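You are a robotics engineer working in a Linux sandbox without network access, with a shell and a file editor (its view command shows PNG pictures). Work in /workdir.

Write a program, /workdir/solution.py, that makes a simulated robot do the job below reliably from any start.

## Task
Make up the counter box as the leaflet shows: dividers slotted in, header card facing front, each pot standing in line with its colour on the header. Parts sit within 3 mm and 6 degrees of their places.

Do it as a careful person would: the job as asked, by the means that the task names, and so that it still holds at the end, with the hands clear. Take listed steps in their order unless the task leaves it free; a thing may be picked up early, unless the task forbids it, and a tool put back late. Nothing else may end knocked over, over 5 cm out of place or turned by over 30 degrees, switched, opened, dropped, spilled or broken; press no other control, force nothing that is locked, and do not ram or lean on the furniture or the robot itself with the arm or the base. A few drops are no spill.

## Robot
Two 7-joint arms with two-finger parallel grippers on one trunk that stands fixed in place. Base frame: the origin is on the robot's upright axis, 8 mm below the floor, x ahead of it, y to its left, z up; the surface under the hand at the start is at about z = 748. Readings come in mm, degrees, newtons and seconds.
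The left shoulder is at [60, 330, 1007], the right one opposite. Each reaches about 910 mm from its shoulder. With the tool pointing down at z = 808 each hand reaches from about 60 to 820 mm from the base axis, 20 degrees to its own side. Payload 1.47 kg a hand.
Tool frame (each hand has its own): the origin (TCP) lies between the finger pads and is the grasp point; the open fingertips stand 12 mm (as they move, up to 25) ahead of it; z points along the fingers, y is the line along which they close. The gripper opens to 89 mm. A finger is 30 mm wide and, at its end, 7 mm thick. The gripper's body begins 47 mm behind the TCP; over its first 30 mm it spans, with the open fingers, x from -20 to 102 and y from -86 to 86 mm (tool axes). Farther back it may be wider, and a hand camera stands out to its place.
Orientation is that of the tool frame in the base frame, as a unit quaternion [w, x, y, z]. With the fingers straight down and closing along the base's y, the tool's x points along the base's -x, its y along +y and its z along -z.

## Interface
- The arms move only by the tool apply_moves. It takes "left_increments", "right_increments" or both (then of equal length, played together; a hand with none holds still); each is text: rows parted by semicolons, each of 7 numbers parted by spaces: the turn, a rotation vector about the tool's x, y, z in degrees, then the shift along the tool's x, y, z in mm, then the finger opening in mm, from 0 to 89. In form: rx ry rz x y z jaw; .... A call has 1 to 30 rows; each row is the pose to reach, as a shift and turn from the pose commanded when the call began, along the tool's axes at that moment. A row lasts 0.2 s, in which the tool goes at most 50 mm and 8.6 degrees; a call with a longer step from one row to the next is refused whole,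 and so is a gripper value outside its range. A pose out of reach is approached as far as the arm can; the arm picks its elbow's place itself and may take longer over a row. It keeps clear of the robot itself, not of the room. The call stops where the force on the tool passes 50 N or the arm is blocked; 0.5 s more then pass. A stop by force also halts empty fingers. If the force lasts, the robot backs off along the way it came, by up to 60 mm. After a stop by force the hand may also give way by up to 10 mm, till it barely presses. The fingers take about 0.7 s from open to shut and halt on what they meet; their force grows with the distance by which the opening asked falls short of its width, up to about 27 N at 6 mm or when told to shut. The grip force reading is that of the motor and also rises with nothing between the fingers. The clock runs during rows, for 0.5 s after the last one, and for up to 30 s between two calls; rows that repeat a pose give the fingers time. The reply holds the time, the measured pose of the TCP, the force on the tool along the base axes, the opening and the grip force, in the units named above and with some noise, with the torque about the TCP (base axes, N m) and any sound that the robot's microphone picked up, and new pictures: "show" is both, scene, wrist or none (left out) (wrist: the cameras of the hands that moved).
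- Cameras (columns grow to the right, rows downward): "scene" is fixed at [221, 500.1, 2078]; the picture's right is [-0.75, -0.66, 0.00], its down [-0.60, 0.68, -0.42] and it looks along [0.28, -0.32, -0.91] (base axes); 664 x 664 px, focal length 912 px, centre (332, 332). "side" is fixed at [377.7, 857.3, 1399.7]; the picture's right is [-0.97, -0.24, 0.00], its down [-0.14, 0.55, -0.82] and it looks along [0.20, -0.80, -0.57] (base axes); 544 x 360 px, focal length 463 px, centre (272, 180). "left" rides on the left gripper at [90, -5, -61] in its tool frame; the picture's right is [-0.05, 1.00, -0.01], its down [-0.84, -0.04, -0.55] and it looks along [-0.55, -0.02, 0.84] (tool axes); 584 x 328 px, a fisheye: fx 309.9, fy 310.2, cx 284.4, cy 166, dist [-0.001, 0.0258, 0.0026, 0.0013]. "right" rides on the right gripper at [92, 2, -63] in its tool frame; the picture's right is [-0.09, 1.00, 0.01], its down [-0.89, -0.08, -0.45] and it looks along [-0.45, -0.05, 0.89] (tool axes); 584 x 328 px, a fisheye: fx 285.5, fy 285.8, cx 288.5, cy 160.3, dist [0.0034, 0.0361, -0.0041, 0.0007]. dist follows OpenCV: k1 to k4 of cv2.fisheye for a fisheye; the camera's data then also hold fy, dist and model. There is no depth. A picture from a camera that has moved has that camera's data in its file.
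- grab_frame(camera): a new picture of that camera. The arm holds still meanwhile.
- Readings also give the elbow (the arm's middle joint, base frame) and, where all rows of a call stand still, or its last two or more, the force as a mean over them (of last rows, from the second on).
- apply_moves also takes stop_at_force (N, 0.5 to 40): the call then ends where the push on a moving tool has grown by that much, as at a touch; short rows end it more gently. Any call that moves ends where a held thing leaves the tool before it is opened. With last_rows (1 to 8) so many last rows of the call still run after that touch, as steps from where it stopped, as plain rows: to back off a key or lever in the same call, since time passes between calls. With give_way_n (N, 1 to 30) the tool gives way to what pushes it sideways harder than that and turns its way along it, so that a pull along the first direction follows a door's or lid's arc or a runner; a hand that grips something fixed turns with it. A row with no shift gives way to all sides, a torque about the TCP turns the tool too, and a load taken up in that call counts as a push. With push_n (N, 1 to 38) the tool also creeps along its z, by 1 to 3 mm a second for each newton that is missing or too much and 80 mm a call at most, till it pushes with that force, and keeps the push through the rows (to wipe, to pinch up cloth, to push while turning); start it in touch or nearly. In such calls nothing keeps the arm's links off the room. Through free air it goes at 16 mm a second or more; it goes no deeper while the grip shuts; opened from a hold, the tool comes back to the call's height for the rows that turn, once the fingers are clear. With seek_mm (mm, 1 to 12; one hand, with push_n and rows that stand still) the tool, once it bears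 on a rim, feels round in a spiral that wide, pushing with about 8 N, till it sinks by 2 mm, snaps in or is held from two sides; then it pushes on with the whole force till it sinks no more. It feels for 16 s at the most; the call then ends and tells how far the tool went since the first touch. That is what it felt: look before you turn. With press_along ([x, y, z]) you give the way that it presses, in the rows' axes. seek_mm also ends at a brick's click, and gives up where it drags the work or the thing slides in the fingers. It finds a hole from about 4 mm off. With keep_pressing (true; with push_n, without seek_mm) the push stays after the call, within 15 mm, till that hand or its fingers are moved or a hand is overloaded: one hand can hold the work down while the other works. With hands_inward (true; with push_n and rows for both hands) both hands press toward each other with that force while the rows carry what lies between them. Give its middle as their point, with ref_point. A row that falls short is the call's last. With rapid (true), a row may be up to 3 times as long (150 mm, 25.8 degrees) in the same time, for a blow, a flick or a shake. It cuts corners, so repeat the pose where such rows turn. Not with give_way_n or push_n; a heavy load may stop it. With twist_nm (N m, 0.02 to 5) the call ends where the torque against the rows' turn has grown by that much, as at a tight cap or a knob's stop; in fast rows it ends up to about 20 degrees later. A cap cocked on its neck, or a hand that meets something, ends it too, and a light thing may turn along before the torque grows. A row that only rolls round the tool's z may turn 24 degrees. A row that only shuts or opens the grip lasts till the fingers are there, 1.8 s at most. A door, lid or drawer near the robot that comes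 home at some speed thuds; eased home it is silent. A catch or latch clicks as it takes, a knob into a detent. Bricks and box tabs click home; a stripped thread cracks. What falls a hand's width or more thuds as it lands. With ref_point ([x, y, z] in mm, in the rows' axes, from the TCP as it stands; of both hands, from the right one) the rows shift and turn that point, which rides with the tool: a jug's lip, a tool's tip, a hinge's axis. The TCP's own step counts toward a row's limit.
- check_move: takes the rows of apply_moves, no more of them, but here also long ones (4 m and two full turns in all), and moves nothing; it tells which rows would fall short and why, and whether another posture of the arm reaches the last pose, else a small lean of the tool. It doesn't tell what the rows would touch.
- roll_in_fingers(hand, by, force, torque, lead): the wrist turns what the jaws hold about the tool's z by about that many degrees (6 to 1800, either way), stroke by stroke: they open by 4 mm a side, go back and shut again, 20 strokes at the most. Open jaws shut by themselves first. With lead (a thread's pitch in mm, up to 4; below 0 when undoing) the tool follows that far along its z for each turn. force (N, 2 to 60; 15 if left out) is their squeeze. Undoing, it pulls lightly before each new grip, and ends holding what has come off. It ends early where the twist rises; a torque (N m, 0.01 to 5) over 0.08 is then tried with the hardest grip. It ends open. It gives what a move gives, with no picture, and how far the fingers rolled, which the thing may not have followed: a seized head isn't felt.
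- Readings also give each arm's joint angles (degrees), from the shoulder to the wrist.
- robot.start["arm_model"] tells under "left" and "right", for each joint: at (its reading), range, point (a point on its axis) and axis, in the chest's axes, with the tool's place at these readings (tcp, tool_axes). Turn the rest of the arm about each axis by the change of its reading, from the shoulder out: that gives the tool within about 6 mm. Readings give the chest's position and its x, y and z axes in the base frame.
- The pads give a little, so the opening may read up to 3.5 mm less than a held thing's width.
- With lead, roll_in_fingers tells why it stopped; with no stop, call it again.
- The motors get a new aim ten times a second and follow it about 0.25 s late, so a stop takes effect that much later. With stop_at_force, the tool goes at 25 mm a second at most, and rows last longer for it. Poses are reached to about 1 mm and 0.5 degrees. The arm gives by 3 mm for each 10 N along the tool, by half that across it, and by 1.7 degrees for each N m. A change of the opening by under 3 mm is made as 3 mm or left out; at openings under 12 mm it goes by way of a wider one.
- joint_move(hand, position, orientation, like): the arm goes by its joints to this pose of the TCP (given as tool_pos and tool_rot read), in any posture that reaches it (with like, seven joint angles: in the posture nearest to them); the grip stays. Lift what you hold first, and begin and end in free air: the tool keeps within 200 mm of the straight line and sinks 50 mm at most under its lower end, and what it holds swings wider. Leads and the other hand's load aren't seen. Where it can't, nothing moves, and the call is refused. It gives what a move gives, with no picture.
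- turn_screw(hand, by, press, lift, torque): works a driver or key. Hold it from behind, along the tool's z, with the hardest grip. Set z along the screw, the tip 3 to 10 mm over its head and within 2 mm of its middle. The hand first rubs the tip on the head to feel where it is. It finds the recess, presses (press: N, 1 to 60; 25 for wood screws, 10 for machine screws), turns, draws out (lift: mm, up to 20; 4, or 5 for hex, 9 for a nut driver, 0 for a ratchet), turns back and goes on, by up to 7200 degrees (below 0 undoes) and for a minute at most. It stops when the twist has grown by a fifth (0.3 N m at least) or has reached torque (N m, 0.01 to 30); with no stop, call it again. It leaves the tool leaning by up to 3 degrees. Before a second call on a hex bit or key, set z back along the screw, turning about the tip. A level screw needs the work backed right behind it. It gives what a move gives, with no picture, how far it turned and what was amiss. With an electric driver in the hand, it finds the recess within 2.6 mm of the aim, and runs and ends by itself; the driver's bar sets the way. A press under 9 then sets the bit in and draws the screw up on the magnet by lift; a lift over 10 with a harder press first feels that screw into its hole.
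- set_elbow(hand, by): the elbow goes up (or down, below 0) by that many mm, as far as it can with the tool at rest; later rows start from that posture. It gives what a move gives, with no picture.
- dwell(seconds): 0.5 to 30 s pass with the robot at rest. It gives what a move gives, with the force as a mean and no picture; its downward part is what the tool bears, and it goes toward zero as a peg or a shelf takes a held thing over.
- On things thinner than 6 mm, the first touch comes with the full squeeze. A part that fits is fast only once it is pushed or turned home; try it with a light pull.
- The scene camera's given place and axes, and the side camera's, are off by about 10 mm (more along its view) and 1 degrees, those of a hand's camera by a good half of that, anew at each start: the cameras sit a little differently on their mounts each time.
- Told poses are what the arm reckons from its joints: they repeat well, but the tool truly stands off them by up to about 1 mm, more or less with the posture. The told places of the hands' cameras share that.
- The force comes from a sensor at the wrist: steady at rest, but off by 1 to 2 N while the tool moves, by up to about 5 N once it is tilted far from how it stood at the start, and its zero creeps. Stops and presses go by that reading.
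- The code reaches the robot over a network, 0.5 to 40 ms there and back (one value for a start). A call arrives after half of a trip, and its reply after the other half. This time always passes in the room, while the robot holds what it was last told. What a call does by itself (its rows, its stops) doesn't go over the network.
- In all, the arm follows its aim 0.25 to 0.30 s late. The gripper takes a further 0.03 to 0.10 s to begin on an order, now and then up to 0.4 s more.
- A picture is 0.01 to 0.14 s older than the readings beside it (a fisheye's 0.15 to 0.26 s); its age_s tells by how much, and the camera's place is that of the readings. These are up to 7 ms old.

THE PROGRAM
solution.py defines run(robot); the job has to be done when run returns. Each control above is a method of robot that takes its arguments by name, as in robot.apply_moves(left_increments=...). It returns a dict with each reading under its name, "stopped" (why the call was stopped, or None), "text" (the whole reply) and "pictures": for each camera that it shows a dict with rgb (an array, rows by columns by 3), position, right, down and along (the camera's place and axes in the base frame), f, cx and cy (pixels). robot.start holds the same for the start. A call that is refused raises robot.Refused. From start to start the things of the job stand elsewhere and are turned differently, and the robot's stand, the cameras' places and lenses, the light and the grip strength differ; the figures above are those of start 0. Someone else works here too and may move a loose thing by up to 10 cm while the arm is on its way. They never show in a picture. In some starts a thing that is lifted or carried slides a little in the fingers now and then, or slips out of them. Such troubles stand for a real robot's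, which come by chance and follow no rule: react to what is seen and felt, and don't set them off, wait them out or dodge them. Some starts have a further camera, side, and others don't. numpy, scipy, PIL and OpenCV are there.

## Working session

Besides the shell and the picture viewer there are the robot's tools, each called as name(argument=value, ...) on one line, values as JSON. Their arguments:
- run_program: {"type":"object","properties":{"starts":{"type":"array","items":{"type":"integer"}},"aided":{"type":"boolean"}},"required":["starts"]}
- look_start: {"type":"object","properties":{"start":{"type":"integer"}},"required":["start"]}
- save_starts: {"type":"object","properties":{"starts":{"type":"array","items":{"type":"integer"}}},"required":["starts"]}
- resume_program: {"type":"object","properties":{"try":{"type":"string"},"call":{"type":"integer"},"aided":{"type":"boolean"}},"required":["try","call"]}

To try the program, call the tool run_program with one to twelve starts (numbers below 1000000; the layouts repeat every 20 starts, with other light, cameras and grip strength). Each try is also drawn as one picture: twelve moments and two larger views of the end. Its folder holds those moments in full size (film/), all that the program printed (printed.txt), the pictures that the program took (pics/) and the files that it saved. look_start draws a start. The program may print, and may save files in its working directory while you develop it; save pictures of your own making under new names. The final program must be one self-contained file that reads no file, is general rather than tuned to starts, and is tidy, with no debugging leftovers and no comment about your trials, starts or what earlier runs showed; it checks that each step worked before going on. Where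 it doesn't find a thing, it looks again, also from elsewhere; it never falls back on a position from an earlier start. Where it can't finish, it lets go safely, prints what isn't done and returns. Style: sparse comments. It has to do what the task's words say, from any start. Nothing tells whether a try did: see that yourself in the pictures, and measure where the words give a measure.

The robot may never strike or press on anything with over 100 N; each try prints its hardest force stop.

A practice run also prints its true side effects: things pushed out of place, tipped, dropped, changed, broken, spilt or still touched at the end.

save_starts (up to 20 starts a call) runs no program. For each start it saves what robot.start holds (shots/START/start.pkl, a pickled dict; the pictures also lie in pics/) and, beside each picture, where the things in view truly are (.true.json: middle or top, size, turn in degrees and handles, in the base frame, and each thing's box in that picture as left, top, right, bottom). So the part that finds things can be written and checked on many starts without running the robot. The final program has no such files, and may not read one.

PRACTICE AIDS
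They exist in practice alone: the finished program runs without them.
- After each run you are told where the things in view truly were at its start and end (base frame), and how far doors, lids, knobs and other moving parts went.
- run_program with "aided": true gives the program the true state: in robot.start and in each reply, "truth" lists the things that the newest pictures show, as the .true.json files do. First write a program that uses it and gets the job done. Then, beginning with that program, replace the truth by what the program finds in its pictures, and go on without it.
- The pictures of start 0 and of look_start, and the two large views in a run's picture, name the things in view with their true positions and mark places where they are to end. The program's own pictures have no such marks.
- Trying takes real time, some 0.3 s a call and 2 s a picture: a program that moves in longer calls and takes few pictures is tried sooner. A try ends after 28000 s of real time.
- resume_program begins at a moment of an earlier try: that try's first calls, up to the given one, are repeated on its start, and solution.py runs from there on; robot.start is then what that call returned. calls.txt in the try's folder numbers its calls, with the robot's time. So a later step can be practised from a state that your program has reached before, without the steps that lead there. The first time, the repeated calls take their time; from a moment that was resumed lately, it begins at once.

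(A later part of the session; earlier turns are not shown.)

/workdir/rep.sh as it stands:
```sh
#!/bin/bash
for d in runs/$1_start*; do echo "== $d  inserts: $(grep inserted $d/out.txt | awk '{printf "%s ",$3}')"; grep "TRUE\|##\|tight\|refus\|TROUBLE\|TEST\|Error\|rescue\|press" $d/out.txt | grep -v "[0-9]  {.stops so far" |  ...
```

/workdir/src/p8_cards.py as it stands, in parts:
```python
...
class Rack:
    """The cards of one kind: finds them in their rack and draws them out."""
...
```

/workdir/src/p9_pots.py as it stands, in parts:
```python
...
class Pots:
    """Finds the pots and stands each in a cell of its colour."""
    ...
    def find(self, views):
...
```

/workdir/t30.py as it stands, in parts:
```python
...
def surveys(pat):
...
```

run_program(starts=[111,117,241,216,265,109,112,115,119,120,107,110], aided=true)

```text
start 111: the program did not end by itself; ended at 78 s after 62 calls; force stops 0; side effects: none; picture: runs/021_start111/film.png
truly, at the start (base frame, mm): long divider middle [772.0, 7.0, 762.0], turned 70.0 degrees; short divider middle [727.0, -222.0, 762.0], turned -169.0 degrees; short divider middle [734.0, -257.0, 762.0], turned -169.0 degrees; short divider middle [741.0, -293.0, 762.0], turned -169.0 degrees; short divider middle [748.0, -328.0, 762.0], turned -169.0 degrees; header card middle [880.0, 147.0, 805.0], turned -84.0 degrees; red bolt pot middle [686.0, 257.0, 766.0], turned -90.0 degrees; red bolt pot middle [638.0, -212.0, 766.0], turned -63.0 degrees; gold bolt pot middle [448.0, -195.0, 766.0], turned -43.0 degrees; gold bolt pot middle [484.0, 203.0, 766.0], turned 17.0 degrees; green bolt pot middle [605.0, 211.0, 766.0], turned 111.0 degrees; green bolt pot middle [740.0, 266.0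, 766.0], turned 94.0 degrees; blue bolt pot middle [620.0, -310.0, 766.0], turned 141.0 degrees; blue bolt pot middle [656.0, 200.0, 766.0], turned 169.0 degrees; purple bolt pot middle [746.0, 209.0, 766.0], turned -163.0 degrees; purple bolt pot middle [546.0, -315.0, 766.0], turned -107.0 degrees
truly, at the end (base frame, mm): long divider middle [772.0, 7.0, 762.0], turned 70.0 degrees; short divider middle [727.0, -222.0, 762.0], turned -169.0 degrees; short divider middle [734.0, -257.0, 762.0], turned -169.0 degrees; short divider middle [741.0, -293.0, 762.0], turned -169.0 degrees; short divider middle [748.0, -328.0, 762.0], turned -169.0 degrees; header card middle [880.0, 147.0, 805.0], turned -84.0 degrees; red bolt pot middle [686.0, 257.0, 766.0], turned -90.0 degrees; red bolt pot middle [638.0, -212.0, 766.0], turned -63.0 degrees; gold bolt pot middle [448.0, -195.0, 766.0], turned -43.0 degrees; gold bolt pot middle [484.0, 203.0, 766.0], turned 17.0 degrees; green bolt pot middle [605.0, 211.0, 766.0], turned 111.0 degrees; green bolt pot middle [740.0, 266.0, 766.0], turned 94.0 degrees; blue bolt pot middle [620.0, -310.0, 766.0], turned 141.0 degrees; blue bolt pot middle [656.0, 200.0, 766.0], turned 169.0 degrees; purple bolt pot middle [746.0, 209.0, 766.0], turned -163.0 degrees; purple bolt pot middle [546.0, -315.0, 766.0], turned -107.0 degrees

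start 117: the program ran to its end; ended at 640 s after 479 calls; force stops 0; side effects: none; picture: runs/021_start117/film.png
truly, at the start (base frame, mm): long divider middle [761.0, -14.0, 764.0], turned 86.0 degrees; short divider middle [773.0, -246.0, 764.0], turned 152.0 degrees; short divider middle [756.0, -278.0, 764.0], turned 152.0 degrees; short divider middle [739.0, -310.0, 764.0], turned 152.0 degrees; short divider middle [722.0, -342.0, 764.0], turned 152.0 degrees; header card middle [824.0, 161.0, 808.0], turned -88.0 degrees; red bolt pot middle [680.0, 276.0, 768.0], turned -16.0 degrees; red bolt pot middle [657.0, -199.0, 768.0], turned -46.0 degrees; gold bolt pot middle [501.0, -227.0, 768.0], turned -16.0 degrees; gold bolt pot middle [538.0, 313.0, 768.0], turned 5.0 degrees; green bolt pot middle [546.0, 229.0, 768.0], turned 50.0 degrees; green bolt pot middle [771.0, 297.0, 768.0], turned -43.0 degrees; blue bolt pot middle [648.0, -286.0, 768.0], turned 145.0 degrees; blue bolt pot middle [628.0, 207.0, 768.0], turned 133.0 degrees; purple bolt pot middle [724.0, 226.0, 768.0], turned -157.0 degrees; purple bolt pot middle [556.0, -231.0, 768.0], turned -141.0 degrees
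truly, at the end (base frame, mm): long divider middle [642.0, 0.0, 765.0], turned 87.0 degrees; short divider middle [646.0, 79.0, 765.0], turned 177.0 degrees; short divider middle [644.0, 26.0, 765.0], turned 177.0 degrees; short divider middle [640.0, -26.0, 765.0], turned 177.0 degrees; short divider middle [637.0, -79.0, 765.0], turned 177.0 degrees; header card middle [702.0, -4.0, 809.0], turned -93.0 degrees; red bolt pot middle [622.0, 109.0, 775.0], turned -61.0 degrees; red bolt pot middle [675.0, 105.0, 775.0], turned 12.0 degrees; gold bolt pot middle [673.0, 51.0, 775.0], turned 15.0 degrees; gold bolt pot middle [619.0, 54.0, 775.0], turned 4.0 degrees; green bolt pot middle [668.0, -1.0, 775.0], turned 81.0 degrees; green bolt pot middle [616.0, 2.0, 775.0], turned -119.0 degrees; blue bolt pot middle [666.0, -53.0, 775.0], turned 145.0 degrees; blue bolt pot middle [612.0, -50.0, 775.0], turned 102.0 degrees; purple bolt pot middle [610.0, -104.0, 775.0], turned -142.0 degrees; purple bolt pot middle [663.0, -108.0, 775.0], turned -81.0 degrees
END ok GOOD long 0.2 short 0.8 head 0.8 pot 1.7 pots 10

start 241: the program ran to its end; ended at 641 s after 478 calls; force stops 0; side effects: none; picture: runs/021_start241/film.png
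truly, at the start (base frame, mm): long divider middle [748.0, 15.0, 764.0], turned 91.0 degrees; short divider middle [736.0, -184.0, 764.0], turned -170.0 degrees; short divider middle [742.0, -219.0, 764.0], turned -170.0 degrees; short divider middle [748.0, -255.0, 764.0], turned -170.0 degrees; short divider middle [755.0, -290.0, 764.0], turned -170.0 degrees; header card middle [822.0, 204.0, 808.0], turned -94.0 degrees; red bolt pot middle [673.0, 315.0, 768.0], turned -84.0 degrees; red bolt pot middle [645.0, -209.0, 768.0], turned -58.0 degrees; gold bolt pot middle [466.0, -109.0, 768.0], turned -26.0 degrees; gold bolt pot middle [603.0, 310.0, 768.0], turned 32.0 degrees; green bolt pot middle [460.0, 97.0, 768.0], turned 8.0 degrees; green bolt pot middle [741.0, 281.0, 768.0], turned -42.0 degrees; blue bolt pot middle [654.0, -304.0, 768.0], turned 103.0 degrees; blue bolt pot middle [558.0, 238.0, 768.0], turned 180.0 degrees; purple bolt pot middle [731.0, 205.0, 768.0], turned -174.0 degrees; purple bolt pot middle [542.0, -271.0, 768.0], turned -163.0 degrees
truly, at the end (base frame, mm): long divider middle [625.0, 3.0, 765.0], turned 88.0 degrees; short divider middle [627.0, 83.0, 765.0], turned 178.0 degrees; short divider middle [626.0, 29.0, 765.0], turned 178.0 degrees; short divider middle [625.0, -24.0, 765.0], turned 178.0 degrees; short divider middle [622.0, -77.0, 765.0], turned 178.0 degrees; header card middle [686.0, 1.0, 809.0], turned -92.0 degrees; red bolt pot middle [602.0, 111.0, 775.0], turned -128.0 degrees; red bolt pot middle [657.0, 109.0, 775.0], turned 2.0 degrees; gold bolt pot middle [652.0, 54.0, 775.0], turned 32.0 degrees; gold bolt pot middle [600.0, 57.0, 775.0], turned 32.0 degrees; green bolt pot middle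 [653.0, 2.0, 775.0], turned 8.0 degrees; green bolt pot middle [599.0, 5.0, 775.0], turned -132.0 degrees; blue bolt pot middle [651.0, -50.0, 775.0], turned 162.0 degrees; blue bolt pot middle [598.0, -49.0, 775.0], turned 150.0 degrees; purple bolt pot middle [595.0, -101.0, 775.0], turned 141.0 degrees; purple bolt pot middle [649.0, -104.0, 775.0], turned 167.0 degrees
END ok GOOD long 0.2 short 0.9 head 1.1 pot 2.6 pots 10

start 216: the program ran to its end; ended at 580 s after 430 calls; force stops 0; side effects: none; picture: runs/021_start216/film.png
truly, at the start (base frame, mm): long divider middle [754.0, -114.0, 766.0], turned 80.0 degrees; short divider middle [737.0, -349.0, 766.0], turned 166.0 degrees; short divider middle [728.0, -383.0, 766.0], turned 166.0 degrees; short divider middle [719.0, -418.0, 766.0], turned 166.0 degrees; short divider middle [711.0, -453.0, 766.0], turned 166.0 degrees; header card middle [821.0, 109.0, 809.0], turned -94.0 degrees; red bolt pot middle [682.0, 155.0, 770.0], turned -87.0 degrees; red bolt pot middle [610.0, -312.0, 770.0], turned -47.0 degrees; gold bolt pot middle [555.0, -305.0, 770.0], turned -24.0 degrees; gold bolt pot middle [499.0, 49.0, 770.0], turned 6.0 degrees; green bolt pot middle [468.0, 1.0, 770.0], turned -8.0 degrees; green bolt pot middle [708.0, 229.0, 770.0], turned 32.0 degrees; blue bolt pot middle [614.0, -402.0, 770.0], turned 94.0 degrees; blue bolt pot middle [618.0, 115.0, 770.0], turned 171.0 degrees; purple bolt pot middle [732.0, 95.0, 770.0], turned -178.0 degrees; purple bolt pot middle [432.0, -360.0, 770.0], turned -140.0 degrees
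truly, at the end (base frame, mm): long divider middle [620.0, -105.0, 767.0], turned 84.0 degrees; short divider middle [628.0, -26.0, 767.0], turned 174.0 degrees; short divider middle [623.0, -79.0, 767.0], turned 174.0 degrees; short divider middle [617.0, -132.0, 767.0], turned 174.0 degrees; short divider middle [611.0, -184.0, 767.0], turned 174.0 degrees; header card middle [680.0, -111.0, 810.0], turned -96.0 degrees; red bolt pot middle [607.0, 4.0, 777.0], turned -132.0 degrees; red bolt pot middle [658.0, -3.0, 777.0], turned 13.0 degrees; gold bolt pot middle [653.0, -55.0, 777.0], turned 6.0 degrees; gold bolt pot middle [600.0, -48.0, 777.0], turned -38.0 degrees; green bolt pot middle [647.0, -109.0, 777.0], turned 53.0 degrees; green bolt pot middle [594.0, -102.0, 777.0], turned -13.0 degrees; blue bolt pot middle [640.0, -159.0, 777.0], turned 93.0 degrees; blue bolt pot middle [588.0, -154.0, 777.0], turned 156.0 degrees; purple bolt pot middle [582.0, -207.0, 777.0], turned -163.0 degrees; purple bolt pot middle [634.0, -213.0, 777.0], turned -80.0 degrees
END ok GOOD long 0.4 short 0.4 head 1.0 pot 2.4 pots 10

start 265: the program ran to its end; ended at 611 s after 447 calls; force stops 0; side effects: none; picture: runs/021_start265/film.png
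truly, at the start (base frame, mm): long divider middle [717.0, 37.0, 772.0], turned 109.0 degrees; short divider middle [753.0, -156.0, 772.0], turned 175.0 degrees; short divider middle [750.0, -192.0, 772.0], turned 175.0 degrees; short divider middle [747.0, -228.0, 772.0], turned 175.0 degrees; short divider middle [744.0, -263.0, 772.0], turned 175.0 degrees; header card middle [742.0, 229.0, 815.0], turned -77.0 degrees; red bolt pot middle [594.0, 327.0, 776.0], turned -99.0 degrees; red bolt pot middle [618.0, -179.0, 776.0], turned 117.0 degrees; gold bolt pot middle [419.0, -79.0, 776.0], turned -3.0 degrees; gold bolt pot middle [413.0, 260.0, 776.0], turned 2.0 degrees; green bolt pot middle [451.0, 98.0, 776.0], turned 84.0 degrees; green bolt pot middle [662.0, 303.0, 776.0], turned 121.0 degrees; blue bolt pot middle [635.0, -242.0, 776.0], turned 130.0 degrees; blue bolt pot middle [558.0, 265.0, 776.0], turned -170.0 degrees; purple bolt pot middle [667.0, 247.0, 776.0], turned -163.0 degrees; purple bolt pot middle [520.0, -200.0, 776.0], turned -126.0 degrees
truly, at the end (base frame, mm): long divider middle [584.0, 24.0, 773.0], turned 94.0 degrees; short divider middle [579.0, 104.0, 773.0], turned -176.0 degrees; short divider middle [582.0, 51.0, 773.0], turned -176.0 degrees; short divider middle [586.0, -2.0, 773.0], turned -176.0 degrees; short divider middle [589.0, -55.0, 773.0], turned -176.0 degrees; header card middle [645.0, 28.0, 816.0], turned -86.0 degrees; red bolt pot middle [551.0, 129.0, 783.0], turned -144.0 degrees; red bolt pot middle [604.0, 130.0, 783.0], turned -153.0 degrees; gold bolt pot middle [607.0, 78.0, 783.0], turned 57.0 degrees; gold bolt pot middle [555.0, 75.0, 783.0], turned 2.0 degrees; green bolt pot middle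 [611.0, 27.0, 783.0], turned 84.0 degrees; green bolt pot middle [558.0, 22.0, 783.0], turned 62.0 degrees; blue bolt pot middle [615.0, -27.0, 783.0], turned -170.0 degrees; blue bolt pot middle [562.0, -30.0, 783.0], turned 160.0 degrees; purple bolt pot middle [565.0, -84.0, 783.0], turned 152.0 degrees; purple bolt pot middle [618.0, -79.0, 783.0], turned -157.0 degrees
END ok GOOD long 0.5 short 0.3 head 1.3 pot 2.0 pots 10

start 109: the program ran to its end; ended at 673 s after 492 calls; force stops 0; side effects: none; picture: runs/021_start109/film.png
truly, at the start (base frame, mm): long divider middle [748.0, -1.0, 772.0], turned 100.0 degrees; short divider middle [771.0, -226.0, 772.0], turned -179.0 degrees; short divider middle [772.0, -262.0, 772.0], turned -178.0 degrees; short divider middle [773.0, -298.0, 772.0], turned -178.0 degrees; short divider middle [774.0, -334.0, 772.0], turned -178.0 degrees; header card middle [784.0, 182.0, 816.0], turned -80.0 degrees; red bolt pot middle [622.0, 265.0, 776.0], turned -63.0 degrees; red bolt pot middle [679.0, -226.0, 776.0], turned -27.0 degrees; gold bolt pot middle [483.0, -235.0, 776.0], turned -30.0 degrees; gold bolt pot middle [488.0, 138.0, 776.0], turned -7.0 degrees; green bolt pot middle [491.0, 28.0, 776.0], turned 96.0 degrees; green bolt pot middle [713.0, 286.0, 776.0], turned 52.0 degrees; blue bolt pot middle [660.0, -360.0, 776.0], turned 170.0 degrees; blue bolt pot middle [589.0, 206.0, 776.0], turned -166.0 degrees; purple bolt pot middle [682.0, 213.0, 776.0], turned -150.0 degrees; purple bolt pot middle [466.0, -293.0, 776.0], turned -97.0 degrees
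truly, at the end (base frame, mm): long divider middle [621.0, -34.0, 773.0], turned 93.0 degrees; short divider middle [617.0, 45.0, 773.0], turned -177.0 degrees; short divider middle [620.0, -8.0, 773.0], turned -177.0 degrees; short divider middle [623.0, -61.0, 773.0], turned -177.0 degrees; short divider middle [626.0, -114.0, 773.0], turned -177.0 degrees; header card middle [681.0, -31.0, 817.0], turned -87.0 degrees; red bolt pot middle [641.0, 74.0, 783.0], turned -123.0 degrees; red bolt pot middle [589.0, 70.0, 783.0], turned 130.0 degrees; gold bolt pot middle [591.0, 18.0, 783.0], turned -75.0 degrees; gold bolt pot middle [644.0, 19.0, 783.0], turned -7.0 degrees; green bolt pot middle [647.0, -34.0, 783.0], turned 158.0 degrees; green bolt pot middle [595.0, -35.0, 783.0], turned 7.0 degrees; blue bolt pot middle [650.0, -86.0, 783.0], turned 170.0 degrees; blue bolt pot middle [597.0, -89.0, 783.0], turned 179.0 degrees; purple bolt pot middle [653.0, -138.0, 783.0], turned 149.0 degrees; purple bolt pot middle [600.0, -141.0, 783.0], turned -52.0 degrees
END ok GOOD long 0.7 short 0.1 head 0.7 pot 1.5 pots 10

start 112: the program ran to its end; ended at 567 s after 412 calls; force stops 0; side effects: none; picture: runs/021_start112/film.png
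truly, at the start (base frame, mm): long divider middle [712.0, -23.0, 771.0], turned 82.0 degrees; short divider middle [735.0, -200.0, 771.0], turned -172.0 degrees; short divider middle [740.0, -235.0, 771.0], turned -172.0 degrees; short divider middle [745.0, -271.0, 771.0], turned -172.0 degrees; short divider middle [750.0, -307.0, 771.0], turned -172.0 degrees; header card middle [775.0, 196.0, 814.0], turned -67.0 degrees; red bolt pot middle [599.0, 262.0, 775.0], turned -90.0 degrees; red bolt pot middle [621.0, -209.0, 775.0], turned -42.0 degrees; gold bolt pot middle [476.0, -154.0, 775.0], turned -26.0 degrees; gold bolt pot middle [430.0, 163.0, 775.0], turned 25.0 degrees; green bolt pot middle [443.0, 66.0, 775.0], turned 93.0 degrees; green bolt pot middle [674.0, 280.0, 775.0], turned 122.0 degrees; blue bolt pot middle [627.0, -295.0, 775.0], turned 132.0 degrees; blue bolt pot middle [613.0, 202.0, 775.0], turned -176.0 degrees; purple bolt pot middle [675.0, 217.0, 775.0], turned -153.0 degrees; purple bolt pot middle [486.0, -248.0, 775.0], turned -136.0 degrees
truly, at the end (base frame, mm): long divider middle [593.0, -14.0, 772.0], turned 92.0 degrees; short divider middle [590.0, 65.0, 772.0], turned -178.0 degrees; short divider middle [592.0, 12.0, 772.0], turned -178.0 degrees; short divider middle [594.0, -40.0, 772.0], turned -178.0 degrees; short divider middle [595.0, -94.0, 772.0], turned -178.0 degrees; header card middle [654.0, -13.0, 815.0], turned -88.0 degrees; red bolt pot middle [564.0, 92.0, 782.0], turned -136.0 degrees; red bolt pot middle [616.0, 92.0, 782.0], turned 18.0 degrees; gold bolt pot middle [564.0, 38.0, 782.0], turned -26.0 degrees; gold bolt pot middle [617.0, 39.0, 782.0], turned 26.0 degrees; green bolt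 pot middle [619.0, -13.0, 782.0], turned 153.0 degrees; green bolt pot middle [567.0, -15.0, 782.0], turned 47.0 degrees; blue bolt pot middle [622.0, -66.0, 782.0], turned 132.0 degrees; blue bolt pot middle [569.0, -67.0, 782.0], turned 139.0 degrees; purple bolt pot middle [570.0, -121.0, 782.0], turned -78.0 degrees; purple bolt pot middle [623.0, -119.0, 782.0], turned -76.0 degrees
END ok GOOD long 0.4 short 0.8 head 1.5 pot 1.6 pots 10

start 115: the program ran to its end; ended at 643 s after 454 calls; force stops 0; side effects: none; picture: runs/021_start115/film.png
truly, at the start (base frame, mm): long divider middle [739.0, -31.0, 769.0], turned 85.0 degrees; short divider middle [746.0, -227.0, 769.0], turned 177.0 degrees; short divider middle [744.0, -262.0, 769.0], turned 177.0 degrees; short divider middle [742.0, -298.0, 769.0], turned 177.0 degrees; short divider middle [740.0, -334.0, 769.0], turned 177.0 degrees; header card middle [845.0, 159.0, 812.0], turned -95.0 degrees; red bolt pot middle [662.0, 254.0, 773.0], turned -110.0 degrees; red bolt pot middle [631.0, -222.0, 773.0], turned 113.0 degrees; gold bolt pot middle [473.0, -211.0, 773.0], turned -15.0 degrees; gold bolt pot middle [585.0, 260.0, 773.0], turned 12.0 degrees; green bolt pot middle [514.0, 115.0, 773.0], turned 55.0 degrees; green bolt pot middle [759.0, 299.0, 773.0], turned 89.0 degrees; blue bolt pot middle [625.0, -312.0, 773.0], turned -54.0 degrees; blue bolt pot middle [558.0, 211.0, 773.0], turned 174.0 degrees; purple bolt pot middle [738.0, 171.0, 773.0], turned -168.0 degrees; purple bolt pot middle [554.0, -245.0, 773.0], turned -145.0 degrees
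truly, at the end (base frame, mm): long divider middle [624.0, -23.0, 770.0], turned 87.0 degrees; short divider middle [629.0, 56.0, 770.0], turned 177.0 degrees; short divider middle [626.0, 3.0, 770.0], turned 177.0 degrees; short divider middle [623.0, -50.0, 770.0], turned 177.0 degrees; short divider middle [620.0, -103.0, 770.0], turned 176.0 degrees; header card middle [684.0, -26.0, 813.0], turned -93.0 degrees; red bolt pot middle [604.0, 84.0, 780.0], turned -156.0 degrees; red bolt pot middle [657.0, 82.0, 780.0], turned 174.0 degrees; gold bolt pot middle [654.0, 28.0, 780.0], turned -14.0 degrees; gold bolt pot middle [602.0, 31.0, 780.0], turned 13.0 degrees; green bolt pot middle [651.0, -25.0, 780.0], turned 115.0 degrees; green bolt pot middle [598.0, -21.0, 780.0], turned 44.0 degrees; blue bolt pot middle [647.0, -77.0, 780.0], turned -54.0 degrees; blue bolt pot middle [595.0, -74.0, 780.0], turned 143.0 degrees; purple bolt pot middle [592.0, -127.0, 780.0], turned 147.0 degrees; purple bolt pot middle [644.0, -129.0, 780.0], turned -85.0 degrees
END ok GOOD long 0.7 short 0.1 head 1.1/1deg pot 2.1 pots 10

start 119: the program ran to its end; ended at 658 s after 494 calls; force stops 0; side effects: none; picture: runs/021_start119/film.png
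truly, at the start (base frame, mm): long divider middle [744.0, 124.0, 774.0], turned 108.0 degrees; short divider middle [745.0, -77.0, 774.0], turned -175.0 degrees; short divider middle [748.0, -113.0, 774.0], turned -175.0 degrees; short divider middle [751.0, -149.0, 774.0], turned 5.0 degrees; short divider middle [755.0, -185.0, 774.0], turned -175.0 degrees; header card middle [768.0, 374.0, 818.0], turned -90.0 degrees; red bolt pot middle [595.0, 381.0, 778.0], turned -67.0 degrees; red bolt pot middle [653.0, -84.0, 778.0], turned -55.0 degrees; gold bolt pot middle [493.0, -104.0, 778.0], turned -31.0 degrees; gold bolt pot middle [433.0, 311.0, 778.0], turned 33.0 degrees; green bolt pot middle [447.0, 217.0, 778.0], turned 53.0 degrees; green bolt pot middle [687.0, 408.0, 778.0], turned 95.0 degrees; blue bolt pot middle [646.0, -182.0, 778.0], turned 161.0 degrees; blue bolt pot middle [516.0, 308.0, 778.0], turned -147.0 degrees; purple bolt pot middle [687.0, 339.0, 778.0], turned -136.0 degrees; purple bolt pot middle [589.0, -118.0, 778.0], turned -116.0 degrees
truly, at the end (base frame, mm): long divider middle [603.0, 109.0, 775.0], turned 95.0 degrees; short divider middle [596.0, 188.0, 775.0], turned -175.0 degrees; short divider middle [601.0, 136.0, 775.0], turned -175.0 degrees; short divider middle [605.0, 82.0, 775.0], turned 5.0 degrees; short divider middle [609.0, 29.0, 775.0], turned -175.0 degrees; header card middle [663.0, 115.0, 819.0], turned -85.0 degrees; red bolt pot middle [620.0, 217.0, 785.0], turned -37.0 degrees; red bolt pot middle [568.0, 212.0, 785.0], turned -55.0 degrees; gold bolt pot middle [625.0, 166.0, 785.0], turned -85.0 degrees; gold bolt pot middle [571.0, 161.0, 785.0], turned -27.0 degrees; green bolt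 pot middle [630.0, 112.0, 785.0], turned 113.0 degrees; green bolt pot middle [576.0, 108.0, 785.0], turned 50.0 degrees; blue bolt pot middle [633.0, 58.0, 785.0], turned 161.0 degrees; blue bolt pot middle [580.0, 54.0, 785.0], turned -147.0 degrees; purple bolt pot middle [585.0, 1.0, 785.0], turned -136.0 degrees; purple bolt pot middle [638.0, 6.0, 785.0], turned -57.0 degrees
END ok GOOD long 0.4 short 0.9 head 1.6 pot 2.3 pots 10

start 120: the program ran to its end; ended at 706 s after 508 calls; force stops 0; side effects: none; picture: runs/021_start120/film.png
truly, at the start (base frame, mm): long divider middle [744.0, 78.0, 773.0], turned 95.0 degrees; short divider middle [727.0, -124.0, 773.0], turned -180.0 degrees; short divider middle [727.0, -160.0, 773.0], turned -180.0 degrees; short divider middle [727.0, -196.0, 773.0], turned -180.0 degrees; short divider middle [727.0, -232.0, 773.0], turned 180.0 degrees; header card middle [815.0, 257.0, 817.0], turned -106.0 degrees; red bolt pot middle [672.0, 351.0, 777.0], turned -114.0 degrees; red bolt pot middle [629.0, -125.0, 777.0], turned -72.0 degrees; gold bolt pot middle [464.0, -139.0, 777.0], turned -39.0 degrees; gold bolt pot middle [503.0, 254.0, 777.0], turned 1.0 degrees; green bolt pot middle [587.0, 354.0, 777.0], turned 60.0 degrees; green bolt pot middle [679.0, 426.0, 777.0], turned 136.0 degrees; blue bolt pot middle [623.0, -215.0, 777.0], turned 116.0 degrees; blue bolt pot middle [651.0, 275.0, 777.0], turned 168.0 degrees; purple bolt pot middle [731.0, 248.0, 777.0], turned -164.0 degrees; purple bolt pot middle [550.0, -220.0, 777.0], turned -108.0 degrees
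truly, at the end (base frame, mm): long divider middle [612.0, 85.0, 774.0], turned 86.0 degrees; short divider middle [618.0, 164.0, 774.0], turned 176.0 degrees; short divider middle [614.0, 111.0, 774.0], turned 176.0 degrees; short divider middle [611.0, 58.0, 774.0], turned 176.0 degrees; short divider middle [606.0, 5.0, 774.0], turned 176.0 degrees; header card middle [673.0, 80.0, 818.0], turned -94.0 degrees; red bolt pot middle [646.0, 187.0, 784.0], turned -54.0 degrees; red bolt pot middle [593.0, 192.0, 784.0], turned -29.0 degrees; gold bolt pot middle [643.0, 135.0, 784.0], turned -24.0 degrees; gold bolt pot middle [589.0, 139.0, 784.0], turned -29.0 degrees; green bolt pot middle [638.0, 83.0, 784.0], turned 0.0 degrees; green bolt pot middle [585.0, 87.0, 784.0], turned 61.0 degrees; blue bolt pot middle [634.0, 30.0, 784.0], turned 115.0 degrees; blue bolt pot middle [581.0, 34.0, 784.0], turned 168.0 degrees; purple bolt pot middle [577.0, -19.0, 784.0], turned 105.0 degrees; purple bolt pot middle [631.0, -24.0, 784.0], turned -48.0 degrees
END ok GOOD long 0.6 short 0.7 head 1.0 pot 1.3 pots 10

start 107: the program ran to its end; ended at 910 s after 648 calls; force stops 0; side effects: none; picture: runs/021_start107/film.png
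truly, at the start (base frame, mm): long divider middle [749.0, -18.0, 767.0], turned 76.0 degrees; short divider middle [777.0, -198.0, 767.0], turned 163.0 degrees; short divider middle [767.0, -233.0, 767.0], turned 163.0 degrees; short divider middle [756.0, -267.0, 767.0], turned 163.0 degrees; short divider middle [746.0, -302.0, 767.0], turned 163.0 degrees; header card middle [827.0, 233.0, 810.0], turned -94.0 degrees; red bolt pot middle [620.0, 273.0, 771.0], turned -79.0 degrees; red bolt pot middle [648.0, -188.0, 771.0], turned -47.0 degrees; gold bolt pot middle [540.0, -183.0, 771.0], turned -60.0 degrees; gold bolt pot middle [421.0, 226.0, 771.0], turned 49.0 degrees; green bolt pot middle [476.0, 105.0, 771.0], turned -174.0 degrees; green bolt pot middle [606.0, 349.0, 771.0], turned 103.0 degrees; blue bolt pot middle [657.0, -281.0, 771.0], turned 142.0 degrees; blue bolt pot middle [615.0, 208.0, 771.0], turned 160.0 degrees; purple bolt pot middle [702.0, 232.0, 771.0], turned -139.0 degrees; purple bolt pot middle [600.0, -311.0, 771.0], turned -133.0 degrees
truly, at the end (base frame, mm): long divider middle [607.0, 1.0, 768.0], turned 95.0 degrees; short divider middle [599.0, 81.0, 768.0], turned -175.0 degrees; short divider middle [604.0, 28.0, 768.0], turned -175.0 degrees; short divider middle [609.0, -25.0, 768.0], turned -175.0 degrees; short divider middle [614.0, -77.0, 768.0], turned -175.0 degrees; header card middle [667.0, 7.0, 811.0], turned -85.0 degrees; red bolt pot middle [570.0, 104.0, 778.0], turned -124.0 degrees; red bolt pot middle [623.0, 109.0, 778.0], turned -60.0 degrees; gold bolt pot middle [576.0, 52.0, 778.0], turned -45.0 degrees; gold bolt pot middle [629.0, 57.0, 778.0], turned 49.0 degrees; green bolt pot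 middle [632.0, 5.0, 778.0], turned 125.0 degrees; green bolt pot middle [581.0, 0.0, 778.0], turned 57.0 degrees; blue bolt pot middle [637.0, -50.0, 778.0], turned 142.0 degrees; blue bolt pot middle [586.0, -54.0, 778.0], turned 130.0 degrees; purple bolt pot middle [643.0, -101.0, 778.0], turned 161.0 degrees; purple bolt pot middle [591.0, -106.0, 778.0], turned -88.0 degrees
END ok GOOD long 0.9 short 0.4 head 1.0 pot 1.7 pots 10

start 110: the program ran to its end; ended at 567 s after 417 calls; force stops 0; side effects: none; picture: runs/021_start110/film.png
truly, at the start (base frame, mm): long divider middle [739.0, -147.0, 773.0], turned 78.0 degrees; short divider middle [703.0, -343.0, 773.0], turned -178.0 degrees; short divider middle [704.0, -379.0, 773.0], turned -178.0 degrees; short divider middle [705.0, -415.0, 773.0], turned -178.0 degrees; short divider middle [706.0, -451.0, 773.0], turned -178.0 degrees; header card middle [838.0, 69.0, 816.0], turned -90.0 degrees; red bolt pot middle [684.0, 167.0, 777.0], turned -99.0 degrees; red bolt pot middle [612.0, -341.0, 777.0], turned -80.0 degrees; gold bolt pot middle [460.0, -322.0, 777.0], turned -74.0 degrees; gold bolt pot middle [527.0, 116.0, 777.0], turned -9.0 degrees; green bolt pot middle [510.0, 36.0, 777.0], turned -77.0 degrees; green bolt pot middle [752.0, 127.0, 777.0], turned 96.0 degrees; blue bolt pot middle [609.0, -411.0, 777.0], turned 110.0 degrees; blue bolt pot middle [623.0, 90.0, 777.0], turned 136.0 degrees; purple bolt pot middle [760.0, 58.0, 777.0], turned 175.0 degrees; purple bolt pot middle [535.0, -394.0, 777.0], turned -145.0 degrees
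truly, at the end (base frame, mm): long divider middle [614.0, -138.0, 774.0], turned 81.0 degrees; short divider middle [626.0, -60.0, 774.0], turned 171.0 degrees; short divider middle [618.0, -111.0, 774.0], turned 171.0 degrees; short divider middle [609.0, -164.0, 774.0], turned 171.0 degrees; short divider middle [600.0, -216.0, 774.0], turned 171.0 degrees; header card middle [673.0, -146.0, 817.0], turned -99.0 degrees; red bolt pot middle [605.0, -29.0, 784.0], turned -160.0 degrees; red bolt pot middle [657.0, -38.0, 784.0], turned -34.0 degrees; gold bolt pot middle [595.0, -81.0, 784.0], turned -89.0 degrees; gold bolt pot middle [648.0, -89.0, 784.0], turned -8.0 degrees; green bolt pot middle [640.0, -142.0, 784.0], turned -31.0 degrees; green bolt pot middle [588.0, -133.0, 784.0], turned 81.0 degrees; blue bolt pot middle [632.0, -194.0, 784.0], turned 109.0 degrees; blue bolt pot middle [579.0, -185.0, 784.0], turned 121.0 degrees; purple bolt pot middle [571.0, -238.0, 784.0], turned 85.0 degrees; purple bolt pot middle [623.0, -246.0, 784.0], turned -100.0 degrees
END ok GOOD long 0.8 short 0.7 head 1.8/1deg pot 1.4 pots 10
```

```bash
cd /workdir; tail -25 runs/021_start111/out.txt; cat runs/021_start111/printed.txt | tail; tail -3 runs/021_start111/calls.txt; ls runs/021_start111; ./rep.sh 021 150
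```

```text
   pic 0 calibrate l call 7 t 12.1 [9, 9, 27, 118, -33, 24, 42]
   pic 1 calibrate l call 10 t 16.6 [-13, 21, 37, 114, 37, 29, -84]
   pic 2 calibrate l call 14 t 21.5 [33, 32, 0, 84, -3, 52, 16]
   pic 3 calibrate l call 18 t 26.1 [66, 40, -24, 80, -26, 60, 97]
   pic 4 calibrate l call 22 t 31.4 [78, 21, -31, 139, 34, -29, -3]
calibrated left 5 [631.85 -18.37 785.97] -5.12 [ 2.28  0.5   1.   -0.3  -0.   -0.15]
   pic 5 overview l call 26 t 36.4 [40, 15, -23, 114, -48, 5, 60]
   pic 6 overview l call 29 t 39.6 [-21, 4, 25, 122, -14, 14, 14]
   pic 7 overview l call 32 t 42.4 [16, -21, 0, 139, -10, 33, 18]
   pic 8 calibrate r call 37 t 48.8 [0, 7, 26, 124, -41, 12, 46]
   pic 9 calibrate r call 40 t 52.4 [73, 32, -34, 98, -33, 52, 103]
   pic 10 calibrate r call 44 t 57.0 [34, 26, -6, 97, 0, 39, 11]
   pic 11 calibrate r call 48 t 62.0 [-16, 24, 36, 112, 46, 30, -95]
   pic 12 calibrate r call 52 t 67.0 [51, 20, -13, 144, 24, -42, -2]
calibrated right 5 [632.12 -17.91 786.  ] -4.88 [-4.11 -2.44 -4.07  0.48  0.34  0.13]
   pic 13 overview r call 56 t 70.7 [56, 14, -44, 129, 1, -12, 11]
   pic 14 overview r call 59 t 74.9 [-49, -4, 47, 134, 31, 6, -29]
   pic 15 overview r call 62 t 78.0 [7, -30, 0, 151, -4, 25, 7]
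60 76.8 s joint_move
61 78.0 s apply_moves
62 78.0 s grab_frame
calls.txt
film
film.png
out.txt
pics
printed.txt
solution.py
== runs/021_start107  inserts: -0.1 0.8 -0.1 1.5 38.3 -0.1 -0.4 
pressed -1.2 r t 259.9 F [-2.3, -1.0, 6.5] gap 0.0 slack 114 [20, 36, 4, 92, -3, 50, 21] 
TRUE hold red [-1.3 -0.2 -2.4] tilt 0
## call 272 369.4 row 5 (right hand): the held thing left the tool
TROUBLE the red pot slipped out of the fingers
## call 273 370.2 row 2 (right hand): the held thing left the tool
TROUBLE the right arm was stopped on its way: row 2 (right hand): the held thing left the tool
TRUE hold red [ 0.7  0.2 -3.3] tilt 0
TROUBLE the red pot met something on its way down
## call 456 627.4 row 5 (left hand): the held thing left the tool
TROUBLE the red pot slipped out of the fingers
TRUE new red [567.  76. 807.] yaw 113.0 tilt 84 [780.0, 835.0] in box [-33.  77.  16.]
TRUE new gold [575.  47. 782.] yaw -58.0 tilt 20 [746.0, 817.0] in box [-28.  47.  -9.]
rescue plan red pot [567.  75. 806.] axis [-0.96 -0.12  0.24] right 4.3 slant -45 jaw 58 tips [ 3. -0. 48.] z [ 0.51  0.07 -0.86] rest 0.4
pic 103 rescue r call 518 t 721.7 [59, 20, -16, 117, -36, 21, 70]
TRUE new red [476.  -6. 771.] yaw -119.0 tilt 0 [742.0, 800.0] in box [-131.    3.  -20.]
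== runs/021_start109  inserts: 0.3 -0.2 0.4 0.2 0.4 -0.1 
TRUE hold gold [ 0.7  1.3 -2.6] tilt 0
TRUE hold green [ 0.7  0.7 -3.6] tilt 1
## call 255 340.4 row 5 (right hand): the held thing left the tool
TROUBLE the red pot slipped out of the fingers
TRUE new red [ 682. -223.  766.] yaw 4.0 tilt 89 [740.0, 792.0] in box [  51. -191.  -31.]
rescue plan red pot [ 682. -224.  765.] axis [ 0.08 -0.99  0.13] right 3.7 slant 60 jaw 58 tips [ 8.  0. 26.] z [ 0.06  0.39 -0.92] rest 1.0
pic 81 rescue r call 404 t 543.6 [-11, 37, 15, 93, 18, 47, 71]
TRUE new red [437.   7. 776.] yaw 55.0 tilt 0 [747.0, 805.0] in box [-181.   52.  -21.]
== runs/021_start110  inserts: 0.2 1.2 2.0 -0.8 0.1 -0.0 
TRUE hold gold [-2.9  0.6 -2.3] tilt 0
== runs/021_start111  inserts: 
== runs/021_start112  inserts: 0.1 0.9 0.4 1.0 0.0 -0.1 
TRUE hold purple [-0.2  0.3 -2.9] tilt 0
== runs/021_start115  inserts: 0.5 0.6 35.2 1.1 1.6 1.1 -0.0 
pressed -0.2 r t 134.0 F [-2.6, -1.5, 8.8] gap 0.0 slack 107 [15, 38, 11, 89, -9, 52, -56] 
pressed -0.3 r t 140.4 F [-3.8, -2.3, 8.7] gap 0.0 slack 50 [24, 50, 12, 68, -10, 62, -48] 
TROUBLE the short divider has slid too far in the fingers
TRUE hold short divider [-1.  -0.1  2.3] tilt 41
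TRUE hold short divider [-1.5  0.4  1.6] tilt 41
pressed 0.1 r t 307.1 F [0.2, -0.3, 0.5] gap 0.0 slack 120 [18, 35, 4, 93, -2, 50, 27] row 5 (right hand): the force on the tool changed
TRUE hold gold [ 1.1  0.3 -4.3] tilt 0
TRUE hold purple [-1.1  1.  -2.3] tilt 1
== runs/021_start117  inserts: 0.3 0.3 0.3 0.6 -0.5 39.5 -0.1 
TRUE hold long divider [-1.5 -1.2 -3.5] tilt 2
pressed 0.2 r t 243.2 F [-1.7, -0.8, 8.1] gap 0.0 slack 94 [20, 40, 3, 85, -3, 53, 28] 
TRUE hold red [ 0.5 -1.3 -2.5] tilt 0
TRUE new gold [511. 388. 768.] yaw 4.0 tilt 0 [739.0, 797.0] in box [-152.  378.  -20.]
TROUBLE the gold pot is not where it was
swing refused it found no way there; nothing moved
TRUE hold header card [ 1.6 -0.4 -2.1] tilt 0
== runs/021_start119  inserts: 0.4 0.8 1.9 -0.2 -0.5 -0.3 
pressed -0.5 r t 250.7 F [-1.7, -1.5, 6.3] gap 0.0 slack 65 [31, 46, 2, 74, -2, 59, 29] 
TRUE new gold [ 500. -204.  778.] yaw -26.0 tilt 0 [749.0, 807.0] in box [-128. -304.  -20.]
TROUBLE the gold pot is not where it was
TRUE hold gold [ 0.1 -0.2 -2.6] tilt 1
TRUE hold header card [ 0.8  0.2 -2.7] tilt 0
== runs/021_start120  inserts: -0.6 0.6 -1.2 -0.0 0.5 0.1 
TRUE hold blue [-2.1 -0.1 -2. ] tilt 0
TRUE hold gold [-1.3 -0.2 -2.4] tilt 0
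TRUE hold red [-1.3  0.3 -2.3] tilt 0
## call 316 427.5 row 5 (left hand): the held thing left the tool
TROUBLE the red pot slipped out of the fingers
TRUE new red [ 622. -124.  767.] yaw -8.0 tilt 89 [742.0, 792.0] in box [  24. -208.  -31.]
TRUE hold purple [-0.9 -0.2 -6.7] tilt 1
TRUE hold green [ 1.   0.1 -2.5] tilt 0
rescue plan red pot [ 623. -124.  767.] axis [-0.1  -0.99  0.1 ] right 2.8 slant 60 jaw 58 tips [ 8.  0. 26.] z [ 0.06  0.41 -0.91] rest 0.7
pic 81 rescue r call 416 t 575.0 [-2, 29, 16, 108, 24, 38, 87]
TRUE new red [424.  -1. 777.] yaw 16.0 tilt 0 [748.0, 806.0] in box [-182.  -99.  -21.]
TRUE hold header card [-0.4 -0.3 -2.6] tilt 0
== runs/021_start216  inserts: -0.1 0.6 -0.2 1.3 39.2 3.0 0.2 
TRUE new short divider [ 719. -421.  766.] yaw 166.0 tilt 0 [747.0, 785.0] in box [ 133. -302.  -24.]
TRUE new short divider [ 710. -456.  766.] yaw 166.0 tilt 0 [747.0, 785.0] in box [ 128. -338.  -24.]
pressed -0.7 r t 253.0 F [-2.1, -0.2, 8.2] gap 0.0 slack 152 [11, 30, 3, 103, -3, 46, 23] 
== runs/021_start241  inserts: 0.9 0.3 2.1 1.2 -0.5 40.4 0.5 
pressed -1.4 l t 139.0 F [-1.9, 1.2, 6.0] gap 0.0 slack 44 [26, 53, 12, 65, -10, 62, -53] 
pressed -1.4 l t 145.3 F [-1.6, 0.5, 7.4] gap 0.0 slack 94 [16, 41, 12, 85, -9, 54, -60] 
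TRUE hold short divider [ 2.5  0.3 -0.9] tilt 0
TRUE hold green [-1.  -0.1 -2.5] tilt 0
== runs/021_start265  inserts: 0.2 0.1 1.1 0.6 -0.5 42.2 -0.0 
```

```bash
cd /workdir && cat /sys/fs/cgroup/memory.events /sys/fs/cgroup/memory.max /sys/fs/cgroup/memory.peak 2>&1; dmesg 2>&1 | tail -5; free -m; ls -la --time-style=full-iso runs/021_start111 runs/021_start117 | cut -c24-; cat > t33.py <<'E'
from t30 import *
import resource,tracemalloc
def rss(): return resource.getrusage(resource.RUSAGE_SELF).ru_maxrss//1024
for run,ids,b,V,T in surveys(sys.argv[1]):
    print('loaded',rss()); b.things=[]
    R={k:Rack(b,k) for k in(HEADER,SHORT,LONG)}
    for k,r in R.items():
        t0=time.time(); r.find(V); print(k.name,rss(),time.time()-t0)
    t0=time.time(); Pots(b).find(V); print(rss(),time.time()-t0); break
E
python t33.py 021_start112
```

```text
cat: /sys/fs/cgroup/memory.events: No such file or directory
cat: /sys/fs/cgroup/memory.max: No such file or directory
cat: /sys/fs/cgroup/memory.peak: No such file or directory
bash: line 175: dmesg: command not found
               total        used        free      shared  buff/cache   available
Mem:            3987         357        3395          13         464        3630
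Swap:              0           0           0


nt    4096 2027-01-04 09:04:14.402805228 +0000 .
nt    4096 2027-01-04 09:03:09.322802483 +0000 ..
nt    1317 1970-01-01 00:00:00.000000000 +0000 calls.txt
nt    4096 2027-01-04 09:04:13.794805202 +0000 film
nt 1175060 1970-01-01 00:00:00.000000000 +0000 film.png
nt    1234 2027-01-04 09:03:48.102804118 +0000 out.txt
nt    4096 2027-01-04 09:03:48.036595530 +0000 pics
nt       0 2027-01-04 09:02:52.041220279 +0000 printed.txt
nt     112 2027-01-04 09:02:51.709627312 +0000 solution.py



nt     4096 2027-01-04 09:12:57.486827290 +0000 .
nt     4096 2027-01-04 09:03:09.322802483 +0000 ..
nt    11141 1970-01-01 00:00:00.000000000 +0000 calls.txt
nt     4096 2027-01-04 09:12:57.446827289 +0000 film
nt  1204605 1970-01-01 00:00:00.000000000 +0000 film.png
nt 28767358 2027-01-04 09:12:43.374826695 +0000 log.pkl
nt    18889 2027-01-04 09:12:43.358826695 +0000 out.txt
nt    12288 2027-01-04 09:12:43.348393514 +0000 pics
nt       56 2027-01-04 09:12:43.358826695 +0000 printed.txt
nt      112 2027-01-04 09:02:39.380192363 +0000 solution.py
loaded 319
      rack header card 0.92 0.62
header card 522 2.8474414348602295
      rack short divider 0.93 0.53
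short divider 557 1.7409956455230713
      rack long divider 0.97 0.53
long divider 557 1.4871745109558105
557 3.2238736152648926
```

```bash
cd /workdir && cat score.py; grep -h "placed" runs/021_start241/out.txt runs/021_start216/out.txt; grep -B14 -A6 "met something" runs/021_start107/out.txt | cut -c1-200
```

```text
import numpy as np,re,sys
def judge(T):
    """errors of the true end state against the layout that the dividers give"""
    S=sorted([np.array(t['centre']) for t in T if 'short' in t['name']],key=lambda c:-c[1]); L=[t for t in T if 'long' in t['name']]
    if len(S)!=4 or not L: return 'incomplete'
    S=np.array(S); o=S.mean(0); ey=(S[0]-S[3])*3+(S[1]-S[2]); ey[2]=0; ey/=np.linalg.norm(ey); ex=np.array([ey[1],-ey[0],0]); R=np.array([ex,ey,[0,0,1]])
    z=np.median([*S[:,2],L[0]['centre'][2]]); o[2]=z
    out={}
    def add(k,t,place,extra=0):
        d=R@(np.array(t['centre'])-o)-place; out.setdefault(k,[]).append((float(np.linalg.norm(d)),t.get('tilt',0)))
    for t in T:
        n=t['name']; l=R@(np.array(t['centre'])-o)
        if 'long' in n: add('long',t,[0,0,0])
        elif 'short' in n: add('short',t,[0,min((-79.5,-26.5,26.5,79.5),key=lambda y:abs(y-l[1])),0])
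        elif 'head' in n: add('head',t,[60,0,43.5])
        elif 'pot' in n: add('pot',t,[26.5*np.sign(l[0]),(2-['red','gold','green','blue','purple'].index(n.split()[0]))*53,10])
    ok=len(out.get('pot',[]))==10 and 'head' in out and all(d<3 and a<6 for v in out.values() for d,a in v)
    return ('GOOD ' if ok else 'BAD ')+' '.join(f"{k} {max(d for d,a in v):.1f}"+(f"/{max(a for d,a in v)}deg" if max(a for d,a in v) else '') for k,v in out.items())+f" pots {len(out.get('pot',[]))}"
if __name__=='__main__':
    for line in sys.stdin:
        T=[dict(name=m[0].strip(),centre=[float(v) for v in m[1].split(',')]) for m in re.findall(r'([a-z ]+) middle \[([^\]]*)\]',line)]
        if T: print(judge(T))
      placed green pot [ 0.83 -0.26  0.  ]
      placed purple pot [ 0.39 -0.27  0.  ]
      placed blue pot [0.78 0.51 0.  ]
      placed gold pot [-1.58 -1.96  0.  ]
      placed gold pot [-1.98 -1.51  0.  ]
      placed gold pot [-1.03 -1.14  0.  ]
      placed red pot [0.78 0.7  0.  ]
      placed blue pot [0.23 0.21 0.  ]
      placed gold pot [0.13 0.05 0.  ]
      placed red pot [0.24 0.68 0.  ]
      placed purple pot [0.13 0.76 0.  ]
      placed green pot [0.16 0.88 0.  ]
      placed red pot [-0.31  0.19  0.  ] [-0.45  0.71  0.  ] [-0.03  0.54  0.  ]
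      placed red pot [1.08 0.23 0.  ] [1.07 0.37 0.  ] [ 0.99  0.3  -0.  ]
      placed gold pot [-1.12 -1.89  0.  ] [-0.93 -0.75  0.  ] [-1.5  -0.96  0.  ]
      placed gold pot [-0.25 -0.84  0.  ] [-0.42  0.66  0.  ] [-0.34  0.13  0.  ]
      placed green pot [ 0.57 -0.21  0.  ] [ 1.09 -0.21  0.  ] [ 0.62 -0.04  0.  ]
      placed green pot [-0.29  1.02  0.  ] [-0.34  0.4   0.  ] [-0.19  0.87  0.  ]
      placed blue pot [0.5  0.44 0.  ] [ 1.   -0.37  0.  ] [0.32 0.49 0.  ]
      placed blue pot [0.86 0.44 0.  ] [ 0.79 -0.57  0.  ] [0.85 0.85 0.  ]
      placed purple pot [ 0.36 -0.04 -0.  ] [ 0.39 -0.38  0.  ] [ 0.12 -0.45  0.  ]
      placed purple pot [0.31 1.47 0.  ] [-0.46  0.76  0.  ] [0.38 1.02 0.  ]
      placed red pot [-0.41  0.01  0.  ] [-0.23  0.77  0.  ] [-0.17  0.45 -0.  ]
      placed red pot [1.17 0.18 0.  ] [0.97 0.42 0.  ] [ 0.93  0.22 -0.  ]
      placed gold pot [-1.05 -2.    0.  ] [-1.16 -0.65  0.  ] [-1.48 -1.2   0.  ]
      placed gold pot [-0.58 -0.75  0.  ] [-0.42  0.73  0.  ] [-0.27 -0.13  0.  ]
      placed green pot [ 0.54 -0.35  0.  ] [ 0.92 -0.15  0.  ] [ 0.53 -0.13  0.  ]
      placed green pot [-0.21  0.89  0.  ] [-0.03  1.11  0.  ] [-0.29  0.82  0.  ]
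      placed blue pot [0.31 0.21 0.  ] [ 0.76 -0.37  0.  ] [0.22 0.39 0.  ]
      placed blue pot [0.75 0.37 0.  ] [ 0.62 -0.49  0.  ] [0.98 0.55 0.  ]
      placed purple pot [ 0.38  0.07 -0.  ] [ 0.35 -0.36  0.  ] [ 0.11 -0.38  0.  ]
      placed purple pot [0.13 1.43 0.  ] [-0.67  0.69  0.  ] [0.24 1.08 0.  ]
      placed blue pot [-0.45  1.15  0.  ]
      placed blue pot [0.14 0.6  0.  ]
      placed gold pot [0.2  0.25 0.  ]
      placed gold pot [0.41 0.87 0.  ]
      placed red pot [-0.29 -0.11  0.  ]
      placed green pot [ 0.32 -1.11  0.  ]
      placed purple pot [-0.15  0.26  0.  ]
      placed purple pot [-0.16  0.67  0.  ]
      placed red pot [0.73 0.75 0.  ]
      placed green pot [0.29 0.31 0.  ]
      placed red pot [0.96 0.55 0.  ] [0.35 0.98 0.  ] [0.93 0.58 0.  ]
      placed red pot [-1.05 -0.45 -0.  ] [-0.42  0.01  0.  ] [-0.8  -0.56  0.  ]
      placed gold pot [0.66 0.38 0.  ] [0.38 1.62 0.  ] [-0.14  0.92  0.  ]
      placed gold pot [ 0.02 -0.17  0.  ] [0.88 0.05 0.  ] [ 0.21 -0.17  0.  ]
      placed green pot [0.21 0.11 0.  ] [ 0.06 -0.26  0.  ] [0.47 0.1  0.  ]
      placed green pot [-0.21 -1.27  0.  ] [ 0.15 -1.5   0.  ] [ 0.17 -1.25  0.  ]
      placed blue pot [-1.12  1.    0.  ] [-0.27  0.34  0.  ] [-0.27  1.31  0.  ]
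      placed blue pot [-0.37  0.25  0.  ] [-1.03 -0.26  0.  ] [-0.06  0.84  0.  ]
      placed purple pot [0.28 0.61 0.  ] [-0.42  0.02  0.  ]
      placed purple pot [-0.53  0.39 -0.  ] [-0.32 -0.12  0.  ] [0.22 0.4  0.  ]
      placed red pot [0.93 0.61 0.  ] [0.26 1.05 0.  ] [0.66 0.66 0.  ]
      placed red pot [-0.97 -0.62  0.  ] [-0.69  0.24  0.  ] [-0.57 -0.67 -0.  ]
      placed gold pot [0.71 0.35 0.  ] [-0.11  1.44  0.  ] [0.07 0.99 0.  ]
      placed gold pot [ 0.19 -0.32  0.  ] [0.71 0.03 0.  ] [ 0.26 -0.17  0.  ]
      placed green pot [0.28 0.08 0.  ] [ 0.36 -0.22  0.  ] [0.52 0.22 0.  ]
      placed green pot [-0.14 -1.21  0.  ] [ 0.02 -1.33  0.  ] [-0.02 -1.19  0.  ]
      placed blue pot [-1.12  1.02  0.  ] [-0.66  0.29  0.  ] [-0.34  1.39  0.  ]
      placed blue pot [-0.32  0.4   0.  ] [-0.9  -0.29  0.  ] [-0.13  0.88  0.  ]
      placed purple pot [0.18 0.59 0.  ] [-0.46  0.27  0.  ]
      placed purple pot [-0.43  0.38 -0.  ] [-0.45  0.07  0.  ] [0.11 0.45 0.  ]
      placed gold pot [-1.21  0.08  0.  ] [-0.46  1.92  0.  ] [-0.99  1.28  0.  ]
      placed gold pot [-0.04 -0.98  0.  ] [ 0.43 -0.07  0.  ] [0.05 0.12 0.  ]
      placed green pot [-0.89  0.91  0.  ] [-0.9   0.81  0.  ] [-1.1   1.01  0.  ]
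      placed green pot [0.3  0.22 0.  ] [ 0.16 -0.1   0.  ] [0.3  0.43 0.  ]
      placed blue pot [-0.92 -1.25  0.  ] [-0.55 -1.79  0.  ] [-1.06 -1.24  0.  ]
      placed blue pot [ 0.28 -0.24  0.  ] [-0.85 -0.42  0.  ] [ 0.55 -0.19  0.  ]
      placed purple pot [-0.06  0.95  0.  ] [-0.04  0.55  0.  ] [-0.17  0.61  0.  ]
      placed purple pot [0.93 0.46 0.  ] [0.55 0.08 0.  ]
  pot left red pot [ 26.5 106. ]
   pic 86 take l call 441 t 605.0 [-1, 49, 17, 67, 13, 79, -121]
      hover [ 0.07 -0.74  0.  ]
   pic 87 put l call 448 t 616.4 [48, 16, -26, 124, 0, 11, 15]
      in hand [0.2  0.03 8.7 ] [0. 0. 0.]
      lock left (77, array([-0.03,  0.93, -0.15]), array([-0.05,  0.01,  0.02]))
TROUBLE the red pot met something on its way down
   ## call 456 apply_moves 627.4 stopped in row 5 (left hand): the held thing left the tool; the commanded pose is now the measured one {}
TROUBLE the red pot slipped out of the fingers
   pic 88 views_round l call 460 t 634.2 [-21, 22, 28, 115, 72, 53, -127]
   TRUE new red bolt pot [567.  76. 807.] yaw 113.0 tilt 84 [780.0, 835.0] in box [-33.  77.  16.]
   TRUE new gold bolt pot [575.  47. 782.] yaw -58.0 tilt 20 [746.0, 817.0] in box [-28.  47.  -9.]
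   pic 89 views_round l call 464 t 640.3 [1, 8, 28, 123, -35, 17, 41]
```

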